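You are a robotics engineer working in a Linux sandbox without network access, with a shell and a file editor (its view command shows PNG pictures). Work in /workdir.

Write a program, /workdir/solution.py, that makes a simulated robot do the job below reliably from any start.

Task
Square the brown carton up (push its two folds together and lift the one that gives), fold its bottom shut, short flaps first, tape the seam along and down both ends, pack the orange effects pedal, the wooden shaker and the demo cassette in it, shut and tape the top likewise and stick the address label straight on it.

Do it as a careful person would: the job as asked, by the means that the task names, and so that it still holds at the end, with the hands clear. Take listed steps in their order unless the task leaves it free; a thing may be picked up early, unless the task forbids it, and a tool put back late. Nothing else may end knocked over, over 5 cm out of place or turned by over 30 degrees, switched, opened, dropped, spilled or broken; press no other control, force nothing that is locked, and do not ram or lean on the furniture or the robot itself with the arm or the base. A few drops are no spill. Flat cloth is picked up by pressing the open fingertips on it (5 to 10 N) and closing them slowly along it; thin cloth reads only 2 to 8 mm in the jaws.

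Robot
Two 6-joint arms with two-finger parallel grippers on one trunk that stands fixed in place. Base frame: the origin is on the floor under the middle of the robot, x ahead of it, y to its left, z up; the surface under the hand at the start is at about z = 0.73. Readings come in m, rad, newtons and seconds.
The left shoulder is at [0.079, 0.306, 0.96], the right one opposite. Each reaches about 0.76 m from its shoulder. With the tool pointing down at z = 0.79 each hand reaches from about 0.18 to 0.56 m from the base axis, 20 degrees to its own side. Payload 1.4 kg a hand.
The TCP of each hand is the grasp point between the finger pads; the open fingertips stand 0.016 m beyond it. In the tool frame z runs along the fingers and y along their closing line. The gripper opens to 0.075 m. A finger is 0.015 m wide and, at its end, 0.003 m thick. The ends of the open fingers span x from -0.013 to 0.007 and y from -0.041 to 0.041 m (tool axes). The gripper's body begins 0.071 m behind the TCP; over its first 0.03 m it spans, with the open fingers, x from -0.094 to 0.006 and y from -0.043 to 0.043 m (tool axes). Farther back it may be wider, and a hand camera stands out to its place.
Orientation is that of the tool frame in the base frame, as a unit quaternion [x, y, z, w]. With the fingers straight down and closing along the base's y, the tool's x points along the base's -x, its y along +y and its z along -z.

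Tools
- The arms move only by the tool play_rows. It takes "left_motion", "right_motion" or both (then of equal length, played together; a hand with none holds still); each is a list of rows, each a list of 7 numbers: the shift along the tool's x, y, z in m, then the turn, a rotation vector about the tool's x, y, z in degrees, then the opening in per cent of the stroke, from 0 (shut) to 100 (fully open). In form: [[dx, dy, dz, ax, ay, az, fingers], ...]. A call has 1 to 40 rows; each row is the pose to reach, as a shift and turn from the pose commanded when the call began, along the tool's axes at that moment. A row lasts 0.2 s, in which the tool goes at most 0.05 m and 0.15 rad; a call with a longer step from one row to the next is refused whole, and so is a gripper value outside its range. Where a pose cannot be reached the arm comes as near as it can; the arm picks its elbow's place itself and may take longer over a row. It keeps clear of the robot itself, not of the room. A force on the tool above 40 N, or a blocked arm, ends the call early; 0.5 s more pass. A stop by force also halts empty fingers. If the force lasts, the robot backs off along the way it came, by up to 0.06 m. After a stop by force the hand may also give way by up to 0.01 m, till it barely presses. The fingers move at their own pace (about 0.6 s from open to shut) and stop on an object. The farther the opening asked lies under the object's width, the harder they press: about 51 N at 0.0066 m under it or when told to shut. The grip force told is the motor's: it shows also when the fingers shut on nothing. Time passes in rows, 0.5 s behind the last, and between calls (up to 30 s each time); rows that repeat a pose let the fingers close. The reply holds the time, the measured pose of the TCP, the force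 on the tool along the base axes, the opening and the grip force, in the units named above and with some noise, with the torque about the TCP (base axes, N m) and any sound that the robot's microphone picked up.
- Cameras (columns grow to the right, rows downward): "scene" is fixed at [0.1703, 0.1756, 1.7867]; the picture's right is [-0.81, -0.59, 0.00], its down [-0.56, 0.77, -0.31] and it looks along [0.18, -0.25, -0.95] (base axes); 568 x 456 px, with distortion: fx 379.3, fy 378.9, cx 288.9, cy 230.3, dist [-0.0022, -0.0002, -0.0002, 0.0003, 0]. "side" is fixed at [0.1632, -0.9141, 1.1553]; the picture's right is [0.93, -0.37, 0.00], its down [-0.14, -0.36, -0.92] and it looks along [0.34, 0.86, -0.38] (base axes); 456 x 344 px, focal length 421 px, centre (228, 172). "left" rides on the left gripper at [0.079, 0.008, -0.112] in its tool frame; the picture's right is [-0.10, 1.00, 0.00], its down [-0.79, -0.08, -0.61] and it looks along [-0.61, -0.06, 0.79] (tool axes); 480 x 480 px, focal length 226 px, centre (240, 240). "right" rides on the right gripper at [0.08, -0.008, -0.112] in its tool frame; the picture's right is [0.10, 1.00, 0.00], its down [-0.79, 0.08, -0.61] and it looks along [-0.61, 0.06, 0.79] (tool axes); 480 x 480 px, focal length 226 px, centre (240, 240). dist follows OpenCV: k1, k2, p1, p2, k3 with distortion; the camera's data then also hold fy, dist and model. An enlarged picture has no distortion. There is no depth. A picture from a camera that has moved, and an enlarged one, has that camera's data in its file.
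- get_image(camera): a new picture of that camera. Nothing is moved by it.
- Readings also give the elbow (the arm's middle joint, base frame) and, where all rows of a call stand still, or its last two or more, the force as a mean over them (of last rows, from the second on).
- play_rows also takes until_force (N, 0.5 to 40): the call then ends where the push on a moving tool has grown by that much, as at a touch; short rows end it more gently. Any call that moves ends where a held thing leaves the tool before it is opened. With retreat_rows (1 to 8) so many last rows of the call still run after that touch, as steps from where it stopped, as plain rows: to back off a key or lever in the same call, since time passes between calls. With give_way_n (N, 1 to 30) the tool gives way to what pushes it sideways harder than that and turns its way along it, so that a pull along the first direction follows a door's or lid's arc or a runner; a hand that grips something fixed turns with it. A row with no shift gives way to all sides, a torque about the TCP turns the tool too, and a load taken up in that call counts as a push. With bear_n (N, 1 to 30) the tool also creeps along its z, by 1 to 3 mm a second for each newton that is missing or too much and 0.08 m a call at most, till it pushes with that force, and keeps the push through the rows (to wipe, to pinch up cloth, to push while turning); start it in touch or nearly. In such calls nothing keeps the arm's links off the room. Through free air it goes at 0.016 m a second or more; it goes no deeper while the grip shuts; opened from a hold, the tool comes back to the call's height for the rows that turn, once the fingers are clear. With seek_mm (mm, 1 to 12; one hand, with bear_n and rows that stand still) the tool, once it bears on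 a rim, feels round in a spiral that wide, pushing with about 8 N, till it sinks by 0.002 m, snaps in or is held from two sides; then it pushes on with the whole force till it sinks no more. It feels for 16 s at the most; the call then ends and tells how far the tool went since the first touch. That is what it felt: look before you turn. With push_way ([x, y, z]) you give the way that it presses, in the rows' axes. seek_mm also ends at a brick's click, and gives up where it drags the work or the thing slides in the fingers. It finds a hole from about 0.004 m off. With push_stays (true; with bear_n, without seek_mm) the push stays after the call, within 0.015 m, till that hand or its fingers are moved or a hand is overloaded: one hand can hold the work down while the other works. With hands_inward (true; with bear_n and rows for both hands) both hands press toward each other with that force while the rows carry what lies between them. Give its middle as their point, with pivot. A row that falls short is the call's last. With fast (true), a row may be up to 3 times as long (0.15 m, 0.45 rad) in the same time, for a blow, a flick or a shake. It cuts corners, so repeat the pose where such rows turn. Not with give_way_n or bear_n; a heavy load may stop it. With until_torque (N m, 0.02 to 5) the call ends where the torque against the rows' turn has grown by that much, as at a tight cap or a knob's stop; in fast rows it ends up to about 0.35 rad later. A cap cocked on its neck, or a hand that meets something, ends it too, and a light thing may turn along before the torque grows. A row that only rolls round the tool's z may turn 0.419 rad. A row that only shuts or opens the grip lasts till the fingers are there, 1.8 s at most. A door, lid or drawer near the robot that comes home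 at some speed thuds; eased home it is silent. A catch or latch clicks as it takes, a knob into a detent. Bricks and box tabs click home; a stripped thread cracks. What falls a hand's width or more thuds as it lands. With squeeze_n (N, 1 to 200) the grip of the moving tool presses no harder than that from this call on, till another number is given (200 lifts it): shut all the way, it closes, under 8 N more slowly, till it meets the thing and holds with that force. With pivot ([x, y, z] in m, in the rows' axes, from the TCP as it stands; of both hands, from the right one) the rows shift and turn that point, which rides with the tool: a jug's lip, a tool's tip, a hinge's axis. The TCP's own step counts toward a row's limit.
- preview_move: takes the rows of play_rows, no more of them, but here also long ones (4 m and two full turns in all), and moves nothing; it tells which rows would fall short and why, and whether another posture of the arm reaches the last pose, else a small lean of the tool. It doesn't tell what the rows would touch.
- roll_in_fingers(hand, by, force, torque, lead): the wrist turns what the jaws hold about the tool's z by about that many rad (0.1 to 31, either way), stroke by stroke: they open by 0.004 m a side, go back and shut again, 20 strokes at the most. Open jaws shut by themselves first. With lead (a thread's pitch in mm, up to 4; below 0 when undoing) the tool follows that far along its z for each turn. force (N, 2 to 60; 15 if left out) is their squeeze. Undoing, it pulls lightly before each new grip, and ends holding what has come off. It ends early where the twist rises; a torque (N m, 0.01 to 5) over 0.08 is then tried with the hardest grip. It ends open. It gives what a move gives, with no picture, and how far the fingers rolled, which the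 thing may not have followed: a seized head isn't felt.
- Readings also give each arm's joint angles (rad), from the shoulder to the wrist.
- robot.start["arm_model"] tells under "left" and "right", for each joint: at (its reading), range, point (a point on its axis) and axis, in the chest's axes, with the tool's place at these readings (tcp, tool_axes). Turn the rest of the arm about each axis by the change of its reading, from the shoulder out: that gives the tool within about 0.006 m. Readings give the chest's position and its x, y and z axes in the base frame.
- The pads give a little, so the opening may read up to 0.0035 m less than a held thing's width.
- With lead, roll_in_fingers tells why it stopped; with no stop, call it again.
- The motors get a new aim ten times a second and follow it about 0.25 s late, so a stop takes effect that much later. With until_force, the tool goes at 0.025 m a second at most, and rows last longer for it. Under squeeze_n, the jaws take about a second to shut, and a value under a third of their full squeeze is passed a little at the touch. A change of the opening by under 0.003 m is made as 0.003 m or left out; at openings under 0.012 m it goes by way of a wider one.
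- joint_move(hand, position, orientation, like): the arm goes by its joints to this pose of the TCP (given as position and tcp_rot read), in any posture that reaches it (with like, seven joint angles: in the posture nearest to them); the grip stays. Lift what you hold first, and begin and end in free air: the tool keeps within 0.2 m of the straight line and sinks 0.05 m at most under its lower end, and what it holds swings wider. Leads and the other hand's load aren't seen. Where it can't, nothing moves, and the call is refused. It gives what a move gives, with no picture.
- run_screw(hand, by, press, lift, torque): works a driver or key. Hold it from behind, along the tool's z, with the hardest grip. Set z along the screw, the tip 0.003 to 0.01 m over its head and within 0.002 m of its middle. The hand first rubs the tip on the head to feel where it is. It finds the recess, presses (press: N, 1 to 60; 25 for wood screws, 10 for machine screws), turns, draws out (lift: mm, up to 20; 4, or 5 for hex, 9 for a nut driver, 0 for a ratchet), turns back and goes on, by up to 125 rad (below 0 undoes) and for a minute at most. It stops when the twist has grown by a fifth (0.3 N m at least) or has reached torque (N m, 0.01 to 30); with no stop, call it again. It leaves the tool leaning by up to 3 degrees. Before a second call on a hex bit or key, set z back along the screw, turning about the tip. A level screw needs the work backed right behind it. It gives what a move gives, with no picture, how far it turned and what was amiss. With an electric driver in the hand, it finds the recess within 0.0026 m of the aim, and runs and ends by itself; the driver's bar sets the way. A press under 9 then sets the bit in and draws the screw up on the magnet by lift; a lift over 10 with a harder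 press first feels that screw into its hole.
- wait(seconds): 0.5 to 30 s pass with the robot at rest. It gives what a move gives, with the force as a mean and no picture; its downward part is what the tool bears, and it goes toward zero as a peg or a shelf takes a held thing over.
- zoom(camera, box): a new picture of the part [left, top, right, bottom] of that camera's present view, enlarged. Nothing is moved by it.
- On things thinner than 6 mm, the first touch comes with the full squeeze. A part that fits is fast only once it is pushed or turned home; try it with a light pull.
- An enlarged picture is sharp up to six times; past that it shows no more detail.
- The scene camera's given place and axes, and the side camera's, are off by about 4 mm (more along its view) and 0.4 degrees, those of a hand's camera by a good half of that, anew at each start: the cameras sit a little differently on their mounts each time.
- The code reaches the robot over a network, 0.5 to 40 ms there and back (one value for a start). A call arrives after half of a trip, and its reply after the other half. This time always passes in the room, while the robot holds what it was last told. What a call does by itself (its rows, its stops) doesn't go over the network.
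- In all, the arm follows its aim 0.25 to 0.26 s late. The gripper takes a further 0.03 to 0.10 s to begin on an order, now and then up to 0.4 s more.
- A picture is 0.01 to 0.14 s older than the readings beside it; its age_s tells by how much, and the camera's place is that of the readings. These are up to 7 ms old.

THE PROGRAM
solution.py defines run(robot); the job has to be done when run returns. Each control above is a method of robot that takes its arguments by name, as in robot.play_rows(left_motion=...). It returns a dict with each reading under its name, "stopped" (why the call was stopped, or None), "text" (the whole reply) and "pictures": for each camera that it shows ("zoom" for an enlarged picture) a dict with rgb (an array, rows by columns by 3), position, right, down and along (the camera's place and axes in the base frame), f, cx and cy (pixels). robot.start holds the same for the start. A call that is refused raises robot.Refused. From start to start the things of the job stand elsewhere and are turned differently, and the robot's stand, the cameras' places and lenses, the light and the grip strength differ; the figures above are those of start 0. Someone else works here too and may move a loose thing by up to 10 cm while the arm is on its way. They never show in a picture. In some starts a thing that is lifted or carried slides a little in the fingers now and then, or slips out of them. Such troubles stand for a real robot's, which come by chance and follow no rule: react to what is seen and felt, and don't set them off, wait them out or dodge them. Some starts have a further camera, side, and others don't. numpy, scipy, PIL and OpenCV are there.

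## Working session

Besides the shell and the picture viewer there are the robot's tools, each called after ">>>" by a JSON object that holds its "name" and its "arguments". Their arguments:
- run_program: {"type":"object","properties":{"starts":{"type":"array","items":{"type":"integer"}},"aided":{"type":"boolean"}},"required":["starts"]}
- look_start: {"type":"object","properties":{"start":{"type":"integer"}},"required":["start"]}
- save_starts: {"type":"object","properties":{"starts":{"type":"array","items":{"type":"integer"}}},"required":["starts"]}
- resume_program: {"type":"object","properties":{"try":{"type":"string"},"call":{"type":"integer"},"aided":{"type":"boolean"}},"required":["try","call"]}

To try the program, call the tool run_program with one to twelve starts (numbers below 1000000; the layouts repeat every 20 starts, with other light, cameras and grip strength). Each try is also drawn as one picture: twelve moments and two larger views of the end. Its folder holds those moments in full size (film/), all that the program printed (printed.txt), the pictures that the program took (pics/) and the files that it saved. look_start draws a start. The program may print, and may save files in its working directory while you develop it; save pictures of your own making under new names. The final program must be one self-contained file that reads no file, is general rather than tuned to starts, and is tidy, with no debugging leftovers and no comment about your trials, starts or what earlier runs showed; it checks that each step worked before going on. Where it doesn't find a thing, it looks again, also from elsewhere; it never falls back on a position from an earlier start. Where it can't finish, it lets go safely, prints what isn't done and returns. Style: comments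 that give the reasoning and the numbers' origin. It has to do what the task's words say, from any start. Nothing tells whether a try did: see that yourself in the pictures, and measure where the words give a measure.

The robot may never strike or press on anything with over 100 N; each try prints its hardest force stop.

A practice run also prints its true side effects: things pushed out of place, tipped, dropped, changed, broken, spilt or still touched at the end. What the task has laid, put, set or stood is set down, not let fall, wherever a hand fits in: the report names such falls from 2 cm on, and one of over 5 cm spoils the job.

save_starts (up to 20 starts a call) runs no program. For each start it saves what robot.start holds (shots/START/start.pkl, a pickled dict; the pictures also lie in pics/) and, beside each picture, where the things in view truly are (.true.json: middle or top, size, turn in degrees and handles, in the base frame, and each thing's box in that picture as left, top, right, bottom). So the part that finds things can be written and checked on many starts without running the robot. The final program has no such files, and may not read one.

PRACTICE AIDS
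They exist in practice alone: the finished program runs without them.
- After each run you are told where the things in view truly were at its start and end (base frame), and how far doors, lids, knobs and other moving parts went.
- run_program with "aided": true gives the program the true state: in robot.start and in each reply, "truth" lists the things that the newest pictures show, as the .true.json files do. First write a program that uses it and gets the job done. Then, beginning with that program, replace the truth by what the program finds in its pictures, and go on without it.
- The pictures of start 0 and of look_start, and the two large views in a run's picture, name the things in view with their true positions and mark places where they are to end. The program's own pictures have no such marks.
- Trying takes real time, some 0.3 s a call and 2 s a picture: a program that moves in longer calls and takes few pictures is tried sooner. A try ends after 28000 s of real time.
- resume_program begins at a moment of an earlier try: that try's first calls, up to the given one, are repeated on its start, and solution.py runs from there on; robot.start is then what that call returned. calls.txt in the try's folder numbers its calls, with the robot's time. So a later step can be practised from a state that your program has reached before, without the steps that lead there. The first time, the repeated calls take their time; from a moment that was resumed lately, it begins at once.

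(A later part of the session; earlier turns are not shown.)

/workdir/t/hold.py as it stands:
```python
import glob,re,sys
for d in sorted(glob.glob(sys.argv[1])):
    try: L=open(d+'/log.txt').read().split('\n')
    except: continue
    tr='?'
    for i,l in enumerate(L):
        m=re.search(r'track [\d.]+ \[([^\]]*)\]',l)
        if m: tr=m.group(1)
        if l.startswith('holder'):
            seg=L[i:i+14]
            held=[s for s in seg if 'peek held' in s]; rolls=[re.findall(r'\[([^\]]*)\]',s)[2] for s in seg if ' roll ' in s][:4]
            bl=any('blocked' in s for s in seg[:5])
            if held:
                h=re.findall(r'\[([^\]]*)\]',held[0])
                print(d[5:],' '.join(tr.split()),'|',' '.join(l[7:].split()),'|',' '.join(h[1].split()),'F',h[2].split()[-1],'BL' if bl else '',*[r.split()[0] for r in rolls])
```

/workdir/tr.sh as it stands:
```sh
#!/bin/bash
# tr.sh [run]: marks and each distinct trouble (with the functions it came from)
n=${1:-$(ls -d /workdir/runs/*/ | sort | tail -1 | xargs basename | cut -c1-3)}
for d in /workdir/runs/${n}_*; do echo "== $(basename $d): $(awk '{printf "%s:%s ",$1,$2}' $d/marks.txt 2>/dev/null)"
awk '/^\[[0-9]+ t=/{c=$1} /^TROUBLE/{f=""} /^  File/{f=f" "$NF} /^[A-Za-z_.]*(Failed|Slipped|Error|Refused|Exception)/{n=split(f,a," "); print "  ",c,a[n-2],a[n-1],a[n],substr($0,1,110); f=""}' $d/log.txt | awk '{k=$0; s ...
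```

>>> {"name": "run_program", "arguments": {"starts": [0,1,2,4,6,7,9,11,12,13], "aided": true}}

```text
start 0: the program ran to its end; ended at 1166 s after 663 calls; force stops 0; side effects: none; picture: runs/100_start0/film.png
truly, at the start (base frame, m): orange effects pedal middle [0.396, -0.019, 0.749], turned 48.0 degrees; brown carton inside top [0.394, -0.234, 0.808], turned -69.0 degrees; wooden shaker middle [0.445, 0.092, 0.748], turned -69.0 degrees; demo cassette middle [0.648, -0.266, 0.765], turned -70.0 degrees; address label middle [0.6, 0.052, 0.805], turned -88.0 degrees; woofer middle [0.365, 0.365, 0.759], turned -90.0 degrees; brass thumb nut middle [0.345, 0.463, 0.737], turned -90.0 degrees; brown carton left bottom flap middle [0.346, -0.22, 0.738], turned to 0.0 degrees (shut 90.0, open 0.0); brown carton front bottom flap middle [0.353, -0.25, 0.732], turned to 0.0 degrees (shut 90.0, open 0.0); brass thumb nut middle [0.4, 0.463, 0.737], turned -90.0 degrees; brown carton back bottom flap middle [0.405, -0.39, 0.741], turned to 0.0 degrees (shut 90.0, open 0.0); woofer ring middle [0.365, 0.245, 0.735], turned -90.0 degrees; brown carton left wall middle [0.425, -0.19, 0.738], turned to 2.0 degrees (shut 90.0, open 0.0); brown carton right bottom flap middle [0.42, -0.417, 0.734], turned to -0.0 degrees (shut 90.0, open 0.0); brown carton back wall middle [0.489, -0.359, 0.741], turned to 178.0 degrees (shut 90.0, open 0.0); plywood frame middle [0.54, 0.385, 0.742], turned 0.0 degrees
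truly, at the end (base frame, m): brown carton middle [0.518, -0.134, 0.782], turned -50.0 degrees; orange effects pedal middle [0.48, -0.229, 0.757], turned 130.0 degrees; brown carton inside top [0.459, -0.183, 0.738], turned -50.0 degrees; wooden shaker middle [0.442, -0.176, 0.754], turned -48.0 degrees; demo cassette middle [0.463, -0.197, 0.768], turned -139.0 degrees; address label middle [0.437, -0.199, 0.835], turned -139.0 degrees; woofer middle [0.365, 0.365, 0.759], turned -90.0 degrees; woofer ring middle [0.365, 0.245, 0.735], turned -90.0 degrees; brass thumb nut middle [0.4, 0.463, 0.737], turned -90.0 degrees; plywood frame middle [0.54, 0.385, 0.742], turned 0.0 degrees; grey baffle middle [0.54, 0.238, 0.741], turned 0.0 degrees; brown carton back top flap middle [0.433, -0.212, 0.833], turned to 90.1 degrees (shut 90.0, open 0.0); brown carton back wall middle [0.403, -0.236, 0.782], turned to 92.0 degrees (shut 90.0, open 0.0); speaker back panel middle [0.52, 0.565, 0.788], turned -90.0 degrees; brown carton right top flap middle [0.504, -0.239, 0.829], turned to 89.9 degrees (shut 90.0, open 0.0); label feeder middle [0.626, 0.053, 0.767], turned -87.0 degrees
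truly, parts that move: brown carton left bottom flap turns from 90 (shut) to 0 (open) degrees: 0 at the start, 0 to 168.2 on the way, 89.7 at the end; brown carton front bottom flap turns from 90 (shut) to 0 (open) degrees: 0 at the start, 0 to 90.4 on the way, 90 at the end; brown carton back bottom flap turns from 90 (shut) to 0 (open) degrees: 0 at the start, -3.9 to 90.3 on the way, 90 at the end; brown carton left wall turns from 90 (shut) to 0 (open) degrees: 2 at the start, 2 to 135 on the way, 88 at the end; brown carton right bottom flap turns from 90 (shut) to 0 (open) degrees: -0 at the start, -0 to 136.9 on the way, 89.7 at the end; brown carton back wall turns from 90 (shut) to 0 (open) degrees: 178 at the start, 45 to 178 on the way, 92 at the end; brown carton right wall turns from 90 (shut) to 0 (open) degrees: 2 at the start, 2 to 135 on the way, 88 at the end; brown carton left top flap turns from 90 (shut) to 0 (open) degrees: 0 at the start, 0 to 168.5 on the way, 95.3 at the end

start 1: the program ran to its end; ended at 1270 s after 706 calls; force stops 0; side effects: none; picture: runs/100_start1/film.png
truly, at the start (base frame, m): brown carton middle [0.369, -0.127, 0.732], turned -85.0 degrees; orange effects pedal middle [0.484, 0.063, 0.749], turned 8.0 degrees; brown carton inside top [0.324, -0.13, 0.808], turned -85.0 degrees; wooden shaker middle [0.323, 0.118, 0.748], turned 21.0 degrees; demo cassette middle [0.591, -0.09, 0.765], turned -116.0 degrees; address label middle [0.591, 0.115, 0.805], turned -70.0 degrees; brown carton front bottom flap middle [0.28, -0.134, 0.732], turned to 0.0 degrees (shut 90.0, open 0.0); brown carton left bottom flap middle [0.282, -0.104, 0.738], turned to 0.0 degrees (shut 90.0, open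 0.0); brown carton left wall middle [0.366, -0.097, 0.738], turned to 2.0 degrees (shut 90.0, open 0.0); brown carton back bottom flap middle [0.293, -0.283, 0.741], turned to 0.0 degrees (shut 90.0, open 0.0); woofer ring middle [0.365, 0.295, 0.735], turned -90.0 degrees; brown carton back wall middle [0.381, -0.276, 0.741], turned to 178.0 degrees (shut 90.0, open 0.0); brown carton right bottom flap middle [0.299, -0.313, 0.734], turned to -0.0 degrees (shut 90.0, open 0.0); brown carton left top flap middle [0.451, -0.089, 0.738], turned to 0.0 degrees (shut 90.0, open 0.0); brown carton front top flap middle [0.457, -0.119, 0.732], turned to 0.0 degrees (shut 90.0, open 0.0); brown carton back top flap middle [0.47, -0.268, 0.741], turned to 0.0 degrees (shut 90.0, open 0.0)
truly, at the end (base frame, m): brown carton middle [0.484, -0.157, 0.782], turned -59.0 degrees; orange effects pedal middle [0.431, -0.244, 0.757], turned -56.0 degrees; brown carton inside top [0.419, -0.196, 0.738], turned -59.0 degrees; wooden shaker middle [0.402, -0.185, 0.754], turned -58.0 degrees; demo cassette middle [0.423, -0.206, 0.768], turned 32.0 degrees; address label middle [0.395, -0.21, 0.835], turned -149.0 degrees; woofer ring middle [0.365, 0.295, 0.735], turned -90.0 degrees; woofer middle [0.365, 0.415, 0.759], turned -90.0 degrees; grey baffle middle [0.54, 0.288, 0.741], turned 0.0 degrees; plywood frame middle [0.54, 0.435, 0.742], turned 0.0 degrees; brown carton back top flap middle [0.386, -0.218, 0.833], turned to 90.1 degrees (shut 90.0, open 0.0); brown carton back wall middle [0.354, -0.237, 0.782], turned to 91.0 degrees (shut 90.0, open 0.0); brown carton right top flap middle [0.454, -0.256, 0.829], turned to 89.9 degrees (shut 90.0, open 0.0); label feeder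 middle [0.616, 0.124, 0.767], turned -70.0 degrees; brown carton right wall middle [0.474, -0.289, 0.782], turned to 89.0 degrees (shut 90.0, open 0.0); brown carton left top flap middle [0.384, -0.137, 0.824], turned to 97.5 degrees (shut 90.0, open 0.0)
truly, parts that move: brown carton front bottom flap turns from 90 (shut) to 0 (open) degrees: 0 at the start, -0.2 to 90.5 on the way, 90 at the end; brown carton left bottom flap turns from 90 (shut) to 0 (open) degrees: 0 at the start, 0 to 170.3 on the way, 89.7 at the end; brown carton left wall turns from 90 (shut) to 0 (open) degrees: 2 at the start, 2 to 135 on the way, 89 at the end; brown carton back bottom flap turns from 90 (shut) to 0 (open) degrees: 0 at the start, -5.4 to 90.3 on the way, 90 at the end; brown carton back wall turns from 90 (shut) to 0 (open) degrees: 178 at the start, 45 to 178 on the way, 91 at the end; brown carton right bottom flap turns from 90 (shut) to 0 (open) degrees: -0 at the start, -0 to 137.2 on the way, 89.7 at the end; brown carton left top flap turns from 90 (shut) to 0 (open) degrees: 0 at the start, 0 to 172 on the way, 97.5 at the end; brown carton front top flap turns from 90 (shut) to 0 (open) degrees: 0 at the start, -0.6 to 90.3 on the way, 90.2 at the end

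start 2: the program ran to its end; ended at 923 s after 497 calls; force stops 0; side effects: none; picture: runs/100_start2/film.png
truly, at the start (base frame, m): brown carton middle [0.336, -0.112, 0.732], turned -70.0 degrees; orange effects pedal middle [0.331, 0.083, 0.749], turned 110.0 degrees; brown carton inside top [0.294, -0.127, 0.808], turned -70.0 degrees; wooden shaker middle [0.355, 0.195, 0.748], turned -46.0 degrees; demo cassette middle [0.562, -0.156, 0.765], turned -78.0 degrees; address label middle [0.527, 0.138, 0.805], turned -113.0 degrees; woofer middle [0.315, 0.465, 0.759], turned -90.0 degrees; brown carton left bottom flap middle [0.246, -0.112, 0.738], turned to 0.0 degrees (shut 90.0, open 0.0); brown carton front bottom flap middle [0.253, -0.142, 0.732], turned to 0.0 degrees (shut 90.0, open 0.0); brown carton left wall middle [0.326, -0.083, 0.738], turned to 2.0 degrees (shut 90.0, open 0.0); brown carton back bottom flap middle [0.304, -0.283, 0.741], turned to 0.0 degrees (shut 90.0, open 0.0); woofer ring middle [0.315, 0.345, 0.735], turned -90.0 degrees; brown carton back wall middle [0.387, -0.253, 0.741], turned to 178.0 degrees (shut 90.0, open 0.0); brass thumb nut middle [0.295, 0.563, 0.737], turned -90.0 degrees; brown carton left top flap middle [0.406, -0.055, 0.738], turned to 0.0 degrees (shut 90.0, open 0.0); brass thumb nut middle [0.35, 0.563, 0.737], turned -90.0 degrees
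truly, at the end (base frame, m): brown carton middle [0.518, -0.099, 0.782], turned -53.0 degrees; orange effects pedal middle [0.469, -0.191, 0.757], turned 128.0 degrees; brown carton inside top [0.457, -0.145, 0.738], turned -53.0 degrees; wooden shaker middle [0.355, 0.195, 0.748], turned -46.0 degrees; demo cassette middle [0.276, -0.414, 0.765], turned 120.0 degrees; address label middle [0.527, 0.138, 0.805], turned -113.0 degrees; woofer middle [0.315, 0.465, 0.759], turned -90.0 degrees; woofer ring middle [0.315, 0.345, 0.735], turned -90.0 degrees; brown carton back top flap middle [0.396, -0.191, 0.871], turned to 0.2 degrees (shut 90.0, open 0.0); brass thumb nut middle [0.35, 0.563, 0.737], turned -90.0 degrees; brown carton back wall middle [0.396, -0.192, 0.782], turned to 90.1 degrees (shut 90.0, open 0.0); brown carton right top flap middle [0.521, -0.231, 0.867], turned to 0.0 degrees (shut 90.0, open 0.0); plywood frame middle [0.49, 0.485, 0.742], turned 0.0 degrees; grey baffle middle [0.49, 0.338, 0.741], turned 0.0 degrees; brown carton right wall middle [0.521, -0.231, 0.782], turned to 89.9 degrees (shut 90.0, open 0.0); brown carton back bottom flap middle [0.426, -0.169, 0.732], turned to 90.2 degrees (shut 90.0, open 0.0)
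truly, parts that move: brown carton left bottom flap turns from 90 (shut) to 0 (open) degrees: 0 at the start, -0.2 to 167.4 on the way, 91.7 at the end; brown carton front bottom flap turns from 90 (shut) to 0 (open) degrees: 0 at the start, 0 to 90.5 on the way, 90.2 at the end; brown carton left wall turns from 90 (shut) to 0 (open) degrees: 2 at the start, 2 to 135 on the way, 89.9 at the end; brown carton back bottom flap turns from 90 (shut) to 0 (open) degrees: 0 at the start, -5.3 to 90.3 on the way, 90.2 at the end; brown carton back wall turns from 90 (shut) to 0 (open) degrees: 178 at the start, 45 to 178 on the way, 90.1 at the end; brown carton left top flap turns from 90 (shut) to 0 (open) degrees: 0 at the start, 0 to 3.8 on the way, 0.9 at the end; brown carton right bottom flap turns from 90 (shut) to 0 (open) degrees: -0 at the start, -0 to 137.1 on the way, 89.9 at the end; brown carton front top flap turns from 90 (shut) to 0 (open) degrees: 0 at the start, -1.4 to 3.8 on the way, 1.2 at the end

start 4: the program ran to its end; ended at 1245 s after 708 calls; force stops 3, the hardest at 40 N; side effects: none; picture: runs/100_start4/film.png
truly, at the start (base frame, m): brown carton middle [0.398, -0.048, 0.732], turned -96.0 degrees; orange effects pedal middle [0.445, 0.14, 0.749], turned 12.0 degrees; brown carton inside top [0.353, -0.043, 0.808], turned -96.0 degrees; wooden shaker middle [0.326, 0.231, 0.748], turned 129.0 degrees; demo cassette middle [0.584, -0.083, 0.765], turned -125.0 degrees; address label middle [0.576, 0.176, 0.805], turned -105.0 degrees; woofer middle [0.365, 0.465, 0.759], turned -90.0 degrees; brass thumb nut middle [0.345, 0.563, 0.737], turned -90.0 degrees; brass thumb nut middle [0.4, 0.563,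 0.737], turned -90.0 degrees; woofer ring middle [0.365, 0.345, 0.735], turned -90.0 degrees; red tape gun middle [0.442, -0.421, 0.759], turned 16.0 degrees; brown carton right bottom flap middle [0.294, -0.218, 0.734], turned to -0.0 degrees (shut 90.0, open 0.0); brown carton right wall middle [0.378, -0.227, 0.734], turned to 2.0 degrees (shut 90.0, open 0.0); plywood frame middle [0.54, 0.485, 0.742], turned 0.0 degrees; oak parts strip middle [0.375, 0.735, 0.736], turned -90.0 degrees; brown carton back bottom flap middle [0.293, -0.188, 0.741], turned to 0.0 degrees (shut 90.0, open 0.0)
truly, at the end (base frame, m): brown carton middle [0.48, -0.144, 0.782], turned -57.0 degrees; orange effects pedal middle [0.426, -0.23, 0.757], turned -58.0 degrees; brown carton inside top [0.415, -0.186, 0.738], turned -57.0 degrees; wooden shaker middle [0.395, -0.175, 0.754], turned 123.0 degrees; demo cassette middle [0.42, -0.196, 0.768], turned -147.0 degrees; address label middle [0.391, -0.199, 0.835], turned -148.0 degrees; woofer ring middle [0.365, 0.345, 0.735], turned -90.0 degrees; woofer middle [0.365, 0.465, 0.759], turned -90.0 degrees; grey baffle middle [0.54, 0.338, 0.741], turned 0.0 degrees; label feeder middle [0.601, 0.169, 0.767], turned -105.0 degrees; brown carton back top flap middle [0.383, -0.207, 0.833], turned to 90.1 degrees (shut 90.0, open 0.0); plywood frame middle [0.54, 0.485, 0.742], turned 0.0 degrees; brown carton back wall middle [0.351, -0.228, 0.782], turned to 90.3 degrees (shut 90.0, open 0.0); brass thumb nut middle [0.4, 0.563, 0.737], turned -90.0 degrees; brown carton right top flap middle [0.452, -0.244, 0.829], turned to 89.9 degrees (shut 90.0, open 0.0); red tape gun middle [0.443, -0.419, 0.759], turned 15.0 degrees
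truly, parts that move: brown carton right bottom flap turns from 90 (shut) to 0 (open) degrees: -0 at the start, -0 to 135 on the way, 89.7 at the end; brown carton right wall turns from 90 (shut) to 0 (open) degrees: 2 at the start, 2 to 135 on the way, 89.7 at the end; brown carton back bottom flap turns from 90 (shut) to 0 (open) degrees: 0 at the start, -2.3 to 90.3 on the way, 90 at the end; brown carton back wall turns from 90 (shut) to 0 (open) degrees: 178 at the start, 45 to 178 on the way, 90.3 at the end; brown carton back top flap turns from 90 (shut) to 0 (open) degrees: 0 at the start, -2.5 to 90.6 on the way, 90.1 at the end; brown carton left bottom flap turns from 90 (shut) to 0 (open) degrees: 0 at the start, 0 to 166.7 on the way, 89.7 at the end; brown carton front bottom flap turns from 90 (shut) to 0 (open) degrees: 0 at the start, -3.8 to 90.5 on the way, 90 at the end; brown carton left wall turns from 90 (shut) to 0 (open) degrees: 2 at the start, 2 to 135 on the way, 89.7 at the end

start 6: the program ran to its end; ended at 1124 s after 629 calls; force stops 0; side effects: none; picture: runs/100_start6/film.png
truly, at the start (base frame, m): brown carton middle [0.387, -0.152, 0.732], turned -118.0 degrees; orange effects pedal middle [0.282, 0.041, 0.749], turned -116.0 degrees; brown carton inside top [0.347, -0.131, 0.808], turned -118.0 degrees; wooden shaker middle [0.301, 0.171, 0.748], turned 129.0 degrees; demo cassette middle [0.56, -0.266, 0.765], turned -91.0 degrees; address label middle [0.473, 0.094, 0.805], turned -119.0 degrees; brown carton back wall middle [0.317, -0.284, 0.741], turned to 178.0 degrees (shut 90.0, open 0.0); brown carton back top flap middle [0.396, -0.326, 0.741], turned to 0.0 degrees (shut 90.0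, open 0.0); brown carton back bottom flap middle [0.238, -0.243, 0.741], turned to 0.0 degrees (shut 90.0, open 0.0); brown carton front top flap middle [0.465, -0.193, 0.732], turned to 0.0 degrees (shut 90.0, open 0.0); brown carton left wall middle [0.401, -0.125, 0.738], turned to 2.0 degrees (shut 90.0, open 0.0); brown carton left top flap middle [0.476, -0.164, 0.738], turned to 0.0 degrees (shut 90.0, open 0.0); brown carton front bottom flap middle [0.308, -0.11, 0.732], turned to 0.0 degrees (shut 90.0, open 0.0); brown carton left bottom flap middle [0.325, -0.085, 0.738], turned to 0.0 degrees (shut 90.0, open 0.0); red tape gun middle [0.432, -0.489, 0.759], turned 20.0 degrees; label feeder middle [0.496, 0.081, 0.767], turned -119.0 degrees
truly, at the end (base frame, m): brown carton middle [0.5, -0.171, 0.782], turned -59.0 degrees; orange effects pedal middle [0.447, -0.256, 0.757], turned 122.0 degrees; brown carton inside top [0.434, -0.21, 0.738], turned -59.0 degrees; wooden shaker middle [0.414, -0.2, 0.754], turned 122.0 degrees; demo cassette middle [0.435, -0.221, 0.768], turned -149.0 degrees; address label middle [0.407, -0.225, 0.835], turned -149.0 degrees; woofer ring middle [0.315, 0.295, 0.735], turned -90.0 degrees; woofer middle [0.315, 0.415, 0.759], turned -90.0 degrees; grey baffle middle [0.49, 0.288, 0.741], turned 0.0 degrees; plywood frame middle [0.49, 0.435, 0.742], turned 0.0 degrees; label feeder middle [0.496, 0.081, 0.767], turned -119.0 degrees; brown carton back top flap middle [0.402, -0.232, 0.833], turned to 90.1 degrees (shut 90.0, open 0.0); brown carton back wall middle [0.369, -0.252, 0.782], turned to 91.0 degrees (shut 90.0, open 0.0); brown carton right top flap middle [0.469, -0.27, 0.829], turned to 89.9 degrees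 (shut 90.0, open 0.0); red tape gun middle [0.433, -0.48, 0.759], turned 19.0 degrees; brown carton right wall middle [0.489, -0.303, 0.782], turned to 89.0 degrees (shut 90.0, open 0.0)
truly, parts that move: brown carton back wall turns from 90 (shut) to 0 (open) degrees: 178 at the start, 45 to 178 on the way, 91 at the end; brown carton back top flap turns from 90 (shut) to 0 (open) degrees: 0 at the start, -3.3 to 90.4 on the way, 90.1 at the end; brown carton back bottom flap turns from 90 (shut) to 0 (open) degrees: 0 at the start, -3.7 to 90.3 on the way, 90 at the end; brown carton front top flap turns from 90 (shut) to 0 (open) degrees: 0 at the start, -1.1 to 90.3 on the way, 90.2 at the end; brown carton left wall turns from 90 (shut) to 0 (open) degrees: 2 at the start, 2 to 135 on the way, 89 at the end; brown carton left top flap turns from 90 (shut) to 0 (open) degrees: 0 at the start, 0 to 172 on the way, 95.9 at the end; brown carton front bottom flap turns from 90 (shut) to 0 (open) degrees: 0 at the start, -3 to 90.5 on the way, 90 at the end; brown carton left bottom flap turns from 90 (shut) to 0 (open) degrees: 0 at the start, 0 to 169.4 on the way, 89.7 at the end

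start 7: the program ran to its end; ended at 1162 s after 658 calls; force stops 0; side effects: none; picture: runs/100_start7/film.png
truly, at the start (base frame, m): brown carton middle [0.393, -0.221, 0.732], turned -76.0 degrees; orange effects pedal middle [0.253, -0.033, 0.749], turned -16.0 degrees; brown carton inside top [0.35, -0.232, 0.808], turned -76.0 degrees; wooden shaker middle [0.369, 0.05, 0.748], turned 47.0 degrees; demo cassette middle [0.588, -0.193, 0.765], turned -73.0 degrees; address label middle [0.493, 0.063, 0.805], turned -69.0 degrees; brown carton left bottom flap middle [0.303, -0.213, 0.738], turned to 0.0 degrees (shut 90.0, open 0.0); brown carton front bottom flap middle [0.307, -0.243, 0.732], turned to 0.0 degrees (shut 90.0, open 0.0); brown carton left wall middle [0.385, -0.192, 0.738], turned to 2.0 degrees (shut 90.0, open 0.0); brown carton back bottom flap middle [0.344, -0.388, 0.741], turned to 0.0 degrees (shut 90.0, open 0.0); woofer ring middle [0.315, 0.245, 0.735], turned -90.0 degrees; brown carton back wall middle [0.43, -0.366, 0.741], turned to 178.0 degrees (shut 90.0, open 0.0); brown carton right bottom flap middle [0.355, -0.416, 0.734], turned to -0.0 degrees (shut 90.0, open 0.0); brown carton left top flap middle [0.467, -0.171, 0.738], turned to 0.0 degrees (shut 90.0, open 0.0); label feeder middle [0.517, 0.072, 0.767], turned -69.0 degrees; brown carton front top flap middle [0.479, -0.199, 0.732], turned to 0.0 degrees (shut 90.0, open 0.0)
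truly, at the end (base frame, m): brown carton middle [0.474, -0.205, 0.782], turned -60.0 degrees; orange effects pedal middle [0.42, -0.288, 0.757], turned -59.0 degrees; brown carton inside top [0.408, -0.244, 0.738], turned -60.0 degrees; wooden shaker middle [0.389, -0.231, 0.754], turned 121.0 degrees; demo cassette middle [0.41, -0.255, 0.768], turned -149.0 degrees; address label middle [0.381, -0.255, 0.835], turned -149.0 degrees; woofer middle [0.315, 0.365, 0.759], turned -90.0 degrees; woofer ring middle [0.315, 0.245, 0.735], turned -90.0 degrees; plywood frame middle [0.49, 0.385, 0.742], turned 0.0 degrees; grey baffle middle [0.49, 0.238, 0.741], turned 0.0 degrees; label feeder middle [0.517, 0.072, 0.767], turned -69.0 degrees; red tape gun middle [0.423, -0.553, 0.759], turned -4.0 degrees; speaker back panel middle [0.47, 0.565, 0.788], turned -90.0 degrees; brown carton back top flap middle [0.374, -0.264, 0.833], turned to 90.0 degrees (shut 90.0, open 0.0); brown carton back wall middle [0.341, -0.283, 0.782], turned to 90.2 degrees (shut 90.0, open 0.0); brown carton right top flap middle [0.442, -0.303, 0.829], turned to 89.9 degrees (shut 90.0, open 0.0)
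truly, parts that move: brown carton left bottom flap turns from 90 (shut) to 0 (open) degrees: 0 at the start, 0 to 168.1 on the way, 89.7 at the end; brown carton front bottom flap turns from 90 (shut) to 0 (open) degrees: 0 at the start, 0 to 90.3 on the way, 90 at the end; brown carton left wall turns from 90 (shut) to 0 (open) degrees: 2 at the start, 2 to 135 on the way, 89.8 at the end; brown carton back bottom flap turns from 90 (shut) to 0 (open) degrees: 0 at the start, -3.8 to 90.3 on the way, 90 at the end; brown carton back wall turns from 90 (shut) to 0 (open) degrees: 178 at the start, 45 to 178 on the way, 90.2 at the end; brown carton right bottom flap turns from 90 (shut) to 0 (open) degrees: -0 at the start, -0 to 133.3 on the way, 89.7 at the end; brown carton left top flap turns from 90 (shut) to 0 (open) degrees: 0 at the start, 0 to 166.8 on the way, 93 at the end; brown carton front top flap turns from 90 (shut) to 0 (open) degrees: 0 at the start, -1.3 to 90.3 on the way, 90.2 at the end

start 9: the program ran to its end; ended at 697 s after 380 calls; force stops 0; side effects: none; picture: runs/100_start9/film.png
truly, at the start (base frame, m): brown carton middle [0.375, -0.185, 0.732], turned -90.0 degrees; orange effects pedal middle [0.564, -0.095, 0.749], turned -102.0 degrees; brown carton inside top [0.33, -0.185, 0.808], turned -90.0 degrees; wooden shaker middle [0.364, 0.108, 0.748], turned -13.0 degrees; demo cassette middle [0.565, -0.26, 0.765], turned -88.0 degrees; address label middle [0.5, 0.055, 0.805], turned -90.0 degrees; woofer middle [0.315, 0.365, 0.759], turned -90.0 degrees; brass thumb nut middle [0.295, 0.463, 0.737], turned -90.0 degrees; brass thumb nut middle [0.35, 0.463, 0.737], turned -90.0 degrees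; woofer ring middle [0.315, 0.245, 0.735], turned -90.0 degrees; plywood frame middle [0.49, 0.385, 0.742], turned 0.0 degrees; brown carton left bottom flap middle [0.29, -0.155, 0.738], turned to 0.0 degrees (shut 90.0, open 0.0); brown carton front bottom flap middle [0.286, -0.185, 0.732], turned to 0.0 degrees (shut 90.0, open 0.0); brown carton left wall middle [0.375, -0.155, 0.738], turned to 2.0 degrees (shut 90.0, open 0.0); brown carton back bottom flap middle [0.286, -0.335, 0.741], turned to 0.0 degrees (shut 90.0, open 0.0); brown carton back wall middle [0.375, -0.335, 0.741], turned to 178.0 degrees (shut 90.0, open 0.0)
truly, at the end (base frame, m): brown carton middle [0.269, -0.212, 0.856], turned -66.0 degrees; orange effects pedal middle [0.564, -0.095, 0.749], turned -102.0 degrees; brown carton inside top [0.34, -0.181, 0.901], turned -66.0 degrees; wooden shaker middle [0.364, 0.108, 0.748], turned -13.0 degrees; demo cassette middle [0.565, -0.26, 0.765], turned -88.0 degrees; address label middle [0.5, 0.055, 0.805], turned -90.0 degrees; woofer middle [0.315, 0.365, 0.759], turned -90.0 degrees; woofer ring middle [0.315, 0.245, 0.735], turned -90.0 degrees; brown carton right bottom flap middle [0.368, -0.244, 0.903], turned to 90.0 degrees (shut 90.0, open 0.0); plywood frame middle [0.49, 0.385, 0.742], turned 0.0 degrees; grey baffle middle [0.49, 0.238, 0.741], turned 0.0 degrees; brown carton front bottom flap middle [0.304, -0.197, 0.907], turned to 90.1 degrees (shut 90.0, open 0.0); brown carton right wall middle [0.383, -0.279, 0.856], turned to 89.6 degrees (shut 90.0, open 0.0); brown carton back bottom flap middle [0.375, -0.166, 0.907], turned to 90.3 degrees (shut 90.0, open 0.0); brown carton right top flap middle [0.383,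 -0.279, 0.772], turned to 0.0 degrees (shut 90.0, open 0.0); brown carton left bottom flap middle [0.312, -0.119, 0.901], turned to 94.1 degrees (shut 90.0, open 0.0)
truly, parts that move: brown carton left bottom flap turns from 90 (shut) to 0 (open) degrees: 0 at the start, 0 to 167 on the way, 94.1 at the end; brown carton front bottom flap turns from 90 (shut) to 0 (open) degrees: 0 at the start, -0.1 to 90.3 on the way, 90.1 at the end; brown carton left wall turns from 90 (shut) to 0 (open) degrees: 2 at the start, 2 to 135 on the way, 89.6 at the end; brown carton back bottom flap turns from 90 (shut) to 0 (open) degrees: 0 at the start, -5.3 to 90.3 on the way, 90.3 at the end; brown carton back wall turns from 90 (shut) to 0 (open) degrees: 178 at the start, 45 to 178 on the way, 90.4 at the end; brown carton right bottom flap turns from 90 (shut) to 0 (open) degrees: -0 at the start, -0 to 134.2 on the way, 90 at the end; brown carton right wall turns from 90 (shut) to 0 (open) degrees: 2 at the start, 2 to 135 on the way, 89.6 at the end; brown carton left top flap turns from 90 (shut) to 0 (open) degrees: 0 at the start, 0 to 0 on the way, -0 at the end

start 11: the program ran to its end; ended at 354 s after 229 calls; force stops 1, the hardest at 40 N; side effects: none; picture: runs/100_start11/film.png
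truly, at the start (base frame, m): brown carton middle [0.322, -0.175, 0.732], turned -111.0 degrees; orange effects pedal middle [0.229, 0.046, 0.749], turned 14.0 degrees; brown carton inside top [0.28, -0.159, 0.808], turned -111.0 degrees; wooden shaker middle [0.363, 0.065, 0.748], turned 113.0 degrees; demo cassette middle [0.503, -0.174, 0.765], turned -85.0 degrees; address label middle [0.483, 0.016, 0.805], turned -101.0 degrees; brown carton left wall middle [0.333, -0.147, 0.738], turned to 2.0 degrees (shut 90.0, open 0.0); brown carton back wall middle [0.268, -0.315, 0.741], turned to 178.0 degrees (shut 90.0, open 0.0); brown carton front top flap middle [0.405, -0.206, 0.732], turned to 0.0 degrees (shut 90.0, open 0.0); brown carton left top flap middle [0.412, -0.177, 0.738], turned to 0.0 degrees (shut 90.0, open 0.0); brown carton back top flap middle [0.351, -0.346, 0.741], turned to 0.0 degrees (shut 90.0, open 0.0); brown carton front bottom flap middle [0.239, -0.143, 0.732], turned to 0.0 degrees (shut 90.0, open 0.0); brown carton left bottom flap middle [0.253, -0.116, 0.738], turned to 0.0 degrees (shut 90.0, open 0.0); brown carton right wall middle [0.258, -0.343, 0.734], turned to 2.0 degrees (shut 90.0, open 0.0); brown carton back bottom flap middle [0.185, -0.283, 0.741], turned to 0.0 degrees (shut 90.0, open 0.0); brown carton right top flap middle [0.337, -0.373, 0.734], turned to -0.0 degrees (shut 90.0, open 0.0)
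truly, at the end (base frame, m): brown carton middle [0.436, -0.129, 0.77], turned -102.0 degrees; orange effects pedal middle [0.229, 0.046, 0.749], turned 14.0 degrees; brown carton inside top [0.386, -0.148, 0.842], turned -102.0 degrees; wooden shaker middle [0.363, 0.065, 0.748], turned 113.0 degrees; demo cassette middle [0.302, 0.115, 0.765], turned 166.0 degrees; address label middle [0.483, 0.016, 0.805], turned -101.0 degrees; woofer middle [0.265, 0.365, 0.759], turned -90.0 degrees; woofer ring middle [0.265, 0.245, 0.735], turned -90.0 degrees; plywood frame middle [0.44, 0.385, 0.742], turned 0.0 degrees; grey baffle middle [0.44, 0.238, 0.741], turned 0.0 degrees; brown carton back bottom flap middle [0.318, -0.257, 0.796], turned to 1.1 degrees (shut 90.0, open 0.0); red tape gun middle [0.41, -0.518, 0.759], turned 20.0 degrees; brown carton right bottom flap middle [0.317, -0.281, 0.743], turned to 0.6 degrees (shut 90.0, open 0.0); brown carton back wall middle [0.405, -0.276, 0.797], turned to 149.5 degrees (shut 90.0, open 0.0); speaker back panel middle [0.42, 0.565, 0.788], turned -90.0 degrees; brown carton right wall middle [0.4, -0.299, 0.743], turned to 30.5 degrees (shut 90.0, open 0.0)
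truly, parts that move: brown carton left wall turns from 90 (shut) to 0 (open) degrees: 2 at the start, 2 to 90.1 on the way, 30.5 at the end; brown carton back wall turns from 90 (shut) to 0 (open) degrees: 178 at the start, 89.9 to 178 on the way, 149.5 at the end; brown carton front top flap turns from 90 (shut) to 0 (open) degrees: 0 at the start, 0 to 0.3 on the way, 0.3 at the end; brown carton left top flap turns from 90 (shut) to 0 (open) degrees: 0 at the start, 0 to 5.3 on the way, 1.3 at the end; brown carton back top flap turns from 90 (shut) to 0 (open) degrees: 0 at the start, 0 to 0 on the way, -0 at the end; brown carton front bottom flap turns from 90 (shut) to 0 (open) degrees: 0 at the start, 0 to 18.5 on the way, 5.5 at the end; brown carton left bottom flap turns from 90 (shut) to 0 (open) degrees: 0 at the start, -16.2 to 0 on the way, -3.5 at the end; brown carton right wall turns from 90 (shut) to 0 (open) degrees: 2 at the start, 2 to 90.1 on the way, 30.5 at the end

start 12: the program ran to its end; ended at 1626 s after 908 calls; force stops 0; side effects: none; picture: runs/100_start12/film.png
truly, at the start (base frame, m): brown carton middle [0.478, -0.008, 0.732], turned -123.0 degrees; orange effects pedal middle [0.617, -0.136, 0.749], turned 33.0 degrees; brown carton inside top [0.441, 0.016, 0.808], turned -123.0 degrees; wooden shaker middle [0.561, 0.253, 0.748], turned -28.0 degrees; demo cassette middle [0.53, -0.227, 0.765], turned -114.0 degrees; address label middle [0.646, 0.128, 0.805], turned -152.0 degrees; brown carton back bottom flap middle [0.322, -0.085, 0.741], turned to 0.0 degrees (shut 90.0, open 0.0); brown carton right bottom flap middle [0.308, -0.112, 0.734], turned to -0.0 degrees (shut 90.0, open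 0.0); brown carton back wall middle [0.396, -0.133, 0.741], turned to 178.0 degrees (shut 90.0, open 0.0); brown carton back top flap middle [0.47, -0.182, 0.741], turned to 0.0 degrees (shut 90.0, open 0.0); red tape gun middle [0.267, -0.332, 0.759], turned -45.0 degrees; brown carton front bottom flap middle [0.404, 0.041, 0.732], turned to 0.0 degrees (shut 90.0, open 0.0); brown carton left bottom flap middle [0.424, 0.064, 0.738], turned to 0.0 degrees (shut 90.0, open 0.0); brown carton left wall middle [0.495, 0.017, 0.738], turned to 2.0 degrees (shut 90.0, open 0.0); brown carton front top flap middle [0.552, -0.057, 0.732], turned to 0.0 degrees (shut 90.0, open 0.0); brown carton left top flap middle [0.566, -0.029, 0.738], turned to 0.0 degrees (shut 90.0, open 0.0)
truly, at the end (base frame, m): brown carton middle [0.461, -0.138, 0.782], turned -64.0 degrees; orange effects pedal middle [0.399, -0.217, 0.757], turned 118.0 degrees; brown carton inside top [0.392, -0.172, 0.738], turned -64.0 degrees; wooden shaker middle [0.375, -0.16, 0.754], turned -63.0 degrees; demo cassette middle [0.392, -0.184, 0.768], turned -154.0 degrees; address label middle [0.358, -0.185, 0.835], turned -153.0 degrees; brown carton back top flap middle [0.358, -0.191, 0.833], turned to 90.1 degrees (shut 90.0, open 0.0); brown carton right top flap middle [0.423, -0.235, 0.829], turned to 89.9 degrees (shut 90.0, open 0.0); brown carton front top flap middle [0.426, -0.155, 0.833], turned to 90.2 degrees (shut 90.0, open 0.0); brown carton back wall middle [0.324, -0.208, 0.782], turned to 90.7 degrees (shut 90.0, open 0.0); brown carton left top flap middle [0.362, -0.111, 0.827], turned to 93.4 degrees (shut 90.0, open 0.0); brown carton right wall middle [0.44, -0.269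, 0.782], turned to 89.3 degrees (shut 90.0, open 0.0); red tape gun middle [0.287, -0.318, 0.759], turned -62.0 degrees; brown carton right bottom flap middle [0.423, -0.235, 0.735], turned to 89.7 degrees (shut 90.0, open 0.0); brown carton back bottom flap middle [0.358, -0.191, 0.732], turned to 90.0 degrees (shut 90.0, open 0.0); brown carton left wall middle [0.344, -0.078, 0.782], turned to 89.3 degrees (shut 90.0, open 0.0)
truly, parts that move: brown carton back bottom flap turns from 90 (shut) to 0 (open) degrees: 0 at the start, -2.7 to 90.4 on the way, 90 at the end; brown carton right bottom flap turns from 90 (shut) to 0 (open) degrees: -0 at the start, -0.5 to 139.2 on the way, 89.7 at the end; brown carton back wall turns from 90 (shut) to 0 (open) degrees: 178 at the start, 45 to 178 on the way, 90.7 at the end; brown carton back top flap turns from 90 (shut) to 0 (open) degrees: 0 at the start, -2.6 to 90.3 on the way, 90.1 at the end; brown carton front bottom flap turns from 90 (shut) to 0 (open) degrees: 0 at the start, -1.6 to 90.5 on the way, 90 at the end; brown carton left bottom flap turns from 90 (shut) to 0 (open) degrees: 0 at the start, 0 to 169.3 on the way, 89.7 at the end; brown carton left wall turns from 90 (shut) to 0 (open) degrees: 2 at the start, 2 to 135 on the way, 89.3 at the end; brown carton front top flap turns from 90 (shut) to 0 (open) degrees: 0 at the start, -1.2 to 90.3 on the way, 90.2 at the end

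start 13: the program ran to its end; ended at 1295 s after 738 calls; force stops 0; side effects: none; picture: runs/100_start13/film.png
truly, at the start (base frame, m): brown carton middle [0.274, -0.117, 0.732], turned -71.0 degrees; orange effects pedal middle [0.52, -0.047, 0.749], turned -163.0 degrees; brown carton inside top [0.231, -0.131, 0.808], turned -71.0 degrees; wooden shaker middle [0.259, 0.141, 0.748], turned 177.0 degrees; demo cassette middle [0.518, -0.237, 0.765], turned -68.0 degrees; address label middle [0.455, 0.132, 0.805], turned -78.0 degrees; brown carton back wall middle [0.322, -0.258, 0.741], turned to 178.0 degrees (shut 90.0, open 0.0); brown carton right wall middle [0.332, -0.287, 0.734], turned to 2.0 degrees (shut 90.0, open 0.0); brown carton back top flap middle [0.406, -0.23, 0.741], turned to 0.0 degrees (shut 90.0, open 0.0); brown carton right top flap middle [0.412, -0.259, 0.734], turned to -0.0 degrees (shut 90.0, open 0.0); brown carton back bottom flap middle [0.238, -0.287, 0.741], turned to 0.0 degrees (shut 90.0, open 0.0); brown carton right bottom flap middle [0.252, -0.314, 0.734], turned to -0.0 degrees (shut 90.0, open 0.0); red tape gun middle [0.397, -0.5, 0.759], turned 0.0 degrees; brown carton left top flap middle [0.344, -0.061, 0.738], turned to 0.0 degrees (shut 90.0, open 0.0); brown carton left wall middle [0.264, -0.088, 0.738], turned to 2.0 degrees (shut 90.0, open 0.0); brown carton front top flap middle [0.358, -0.088, 0.732], turned to 0.0 degrees (shut 90.0, open 0.0)
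truly, at the end (base frame, m): brown carton middle [0.493, -0.133, 0.782], turned -56.0 degrees; orange effects pedal middle [0.436, -0.222, 0.757], turned 125.0 degrees; brown carton inside top [0.429, -0.175, 0.738], turned -56.0 degrees; wooden shaker middle [0.408, -0.168, 0.754], turned 124.0 degrees; demo cassette middle [0.43, -0.189, 0.768], turned -146.0 degrees; address label middle [0.408, -0.189, 0.835], turned -146.0 degrees; woofer ring middle [0.265, 0.295, 0.735], turned -90.0 degrees; woofer middle [0.265, 0.415, 0.759], turned -90.0 degrees; grey baffle middle [0.44, 0.288, 0.741], turned 0.0 degrees; plywood frame middle [0.44, 0.435, 0.742], turned 0.0 degrees; label feeder middle [0.481, 0.137, 0.767], turned -78.0 degrees; red tape gun middle [0.399, -0.502, 0.759], turned -1.0 degrees; brown carton back wall middle [0.365, -0.218, 0.782], turned to 90.2 degrees (shut 90.0, open 0.0); brown carton back top flap middle [0.397, -0.197, 0.833], turned to 90.1 degrees (shut 90.0, open 0.0); brown carton right top flap middle [0.467, -0.232, 0.829], turned to 89.9 degrees (shut 90.0, open 0.0); speaker back panel middle [0.42, 0.615, 0.788], turned -90.0 degrees
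truly, parts that move: brown carton back wall turns from 90 (shut) to 0 (open) degrees: 178 at the start, 45 to 178 on the way, 90.2 at the end; brown carton right wall turns from 90 (shut) to 0 (open) degrees: 2 at the start, 2 to 135 on the way, 89.8 at the end; brown carton back top flap turns from 90 (shut) to 0 (open) degrees: 0 at the start, -4 to 90.3 on the way, 90.1 at the end; brown carton right top flap turns from 90 (shut) to 0 (open) degrees: -0 at the start, -0 to 131.7 on the way, 89.9 at the end; brown carton back bottom flap turns from 90 (shut) to 0 (open) degrees: 0 at the start, -4 to 90.3 on the way, 90 at the end; brown carton right bottom flap turns from 90 (shut) to 0 (open) degrees: -0 at the start, -0 to 134.1 on the way, 89.7 at the end; brown carton left top flap turns from 90 (shut) to 0 (open) degrees: 0 at the start, 0 to 170.1 on the way, 97.7 at the end; brown carton left wall turns from 90 (shut) to 0 (open) degrees: 2 at the start, 2 to 135 on the way, 89.8 at the end
```

```bash
cd /workdir; ./tr.sh 100 8; python3 t/hold.py 'runs/100*'; grep -h MARK runs/100_start0/log.txt | tail -2
```

```text
== 100_start0: survey:66 square:123 stand:134 close1:224 seal1:317 turn:340 pedal:359 shaker:380 cassette:421 close2:514 seal2:590 label:640 tidy:663 
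== 100_start1: survey:67 square:106 stand:117 close1:233 seal1:331 turn:354 pedal:395 shaker:415 cassette:464 close2:554 seal2:629 label:678 tidy:706 
== 100_start11: survey:66 
   [207 <lambda> square track a_base.Failed: the carton does not lie or stand as it should
   [214  attempt track a_base.Failed: the carton does not lie or stand as it should
   [228 f attempt track a_base.Failed: the carton does not lie or stand as it should
== 100_start12: survey:66 square:153 stand:164 close1:277 seal1:521 turn:557 pedal:603 shaker:639 cassette:664 close2:760 seal2:834 label:887 tidy:908 
== 100_start13: survey:65 square:142 stand:157 close1:272 seal1:363 turn:388 pedal:424 shaker:445 cassette:468 close2:589 seal2:663 label:715 tidy:738 
== 100_start2: survey:65 square:155 stand:166 close1:281 seal1:432 turn:446 pedal:481 
   [470 <lambda> pack uncover TypeError: 'float' object is not subscriptable
   [496  pack uncover TypeError: 'float' object is not subscriptable
== 100_start4: survey:65 square:105 stand:116 close1:245 seal1:334 turn:357 pedal:391 shaker:434 cassette:474 close2:561 seal2:635 label:684 tidy:708 
== 100_start6: survey:65 square:129 stand:141 close1:248 seal1:323 turn:347 pedal:367 shaker:388 cassette:417 close2:501 seal2:576 label:623 tidy:629 
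== 100_start7: survey:65 square:121 stand:134 close1:248 seal1:325 turn:348 pedal:367 shaker:386 cassette:426 close2:510 seal2:586 label:636 tidy:658 
== 100_start9: survey:65 square:106 stand:116 close1:242 
100_start0 0.399 -0.22 -64.696 | 0.82 [ 0.71 0. -0.71] | -0.0318 -0.002 0.1805 F 13.4  -140. -123. -116. -115.
100_start0 0.458 -0.184 -51.256 | 0.94 [ 0.64 -0. -0.77] | -0.035 0.0004 0.106 F 15.1  -140. -123. -117. -117.
100_start1 0.418 -0.219 -58.053 | 0.75 [ 0.71 -0. -0.71] | -0.0312 -0.0012 0.1811 F 13.8  -142. -120. -116. -116.
100_start1 0.419 -0.195 -59.536 | 1.0 [ 0.57 -0. -0.82] | -0.0318 0.0008 0.1061 F 16.3  -143. -121. -118. -117.
100_start12 0.437 -0.161 -58.39 | 1.0 [ 0.57 -0. -0.82] | -0.0319 -0.0016 0.1771 F 16.3  -141. -121. -117. -116.
100_start12 0.438 -0.162 -58.791 | 1.0 [ 0.57 -0. -0.82] | -0.0324 -0.0034 0.1771 F 16.8  -139. -120. -117. -116.
100_start12 0.436 -0.161 -58.595 | 1.0 [ 0.57 -0. -0.82] | -0.0326 -0.0035 0.1774 F 15.8  -141. -119. -117. -116.
100_start12 0.394 -0.172 -63.798 | 1.0 [ 0.42 -0. -0.91] | -0.0303 -0.0014 0.103 F 15.5  -142. -123. -117. -116.
100_start13 0.417 -0.237 -57.258 | 0.75 [ 0.71 0. -0.71] | -0.0311 -0.0006 0.1807 F 11.7  -141. -118. -116. -116.
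100_start13 0.426 -0.181 -56.003 | 1.0 [ 0.5 -0. -0.87] | -0.0317 0.0004 0.1042 F 17.1  -141. -118. -117. -117.
100_start2 0.454 -0.142 -53.648 | 1.0 [ 0.57 0. -0.82] | -0.0318 -0.0016 0.1791 F 17.  -144. -119. -117. -117.
100_start2 0.454 -0.144 -54.002 | 1.0 [ 0.57 0. -0.82] | -0.0448 -0.0018 0.1786 F 17.2  -144. -119. -118. -117.
100_start4 0.397 -0.202 -62.005 | 0.88 [ 0.64 -0. -0.77] | -0.0337 -0.0033 0.179 F 15.8  -140. -119. -116. -116.
100_start4 0.412 -0.185 -57.555 | 1.0 [ 0.5 -0. -0.87] | -0.0306 -0.0012 0.1041 F 16.5  -141. -121. -117. -116.
100_start6 0.436 -0.217 -57.355 | 0.74 [ 0.71 0. -0.71] | -0.0312 -0.0012 0.1783 F 13.6  -141. -121. -116. -116.
100_start6 0.435 -0.209 -59.292 | 1.0 [ 0.64 0. -0.77] | -0.0343 -0.001 0.104 F 14.6  -141. -121. -117. -116.
100_start7 0.417 -0.24 -62.577 | 0.74 [ 0.77 0. -0.64] | -0.0277 -0.0013 0.1786 F 9.  -140. -119. -75. -73.
100_start7 0.41 -0.247 -59.36 | 0.89 [ 0.64 -0. -0.77] | -0.0341 -0.0016 0.1034 F 13.8  -142. -121. -116. -116.
100_start9 0.379 -0.262 -66.728 | 0.74 [ 0.77 -0. -0.64] | -0.0302 -0.0005 0.1799 F 8.1  -141. -120. -73. -61.
MARK label call 640 t=1138 real 112 MB 276
MARK tidy call 663 t=1166 real 38 MB 276
```

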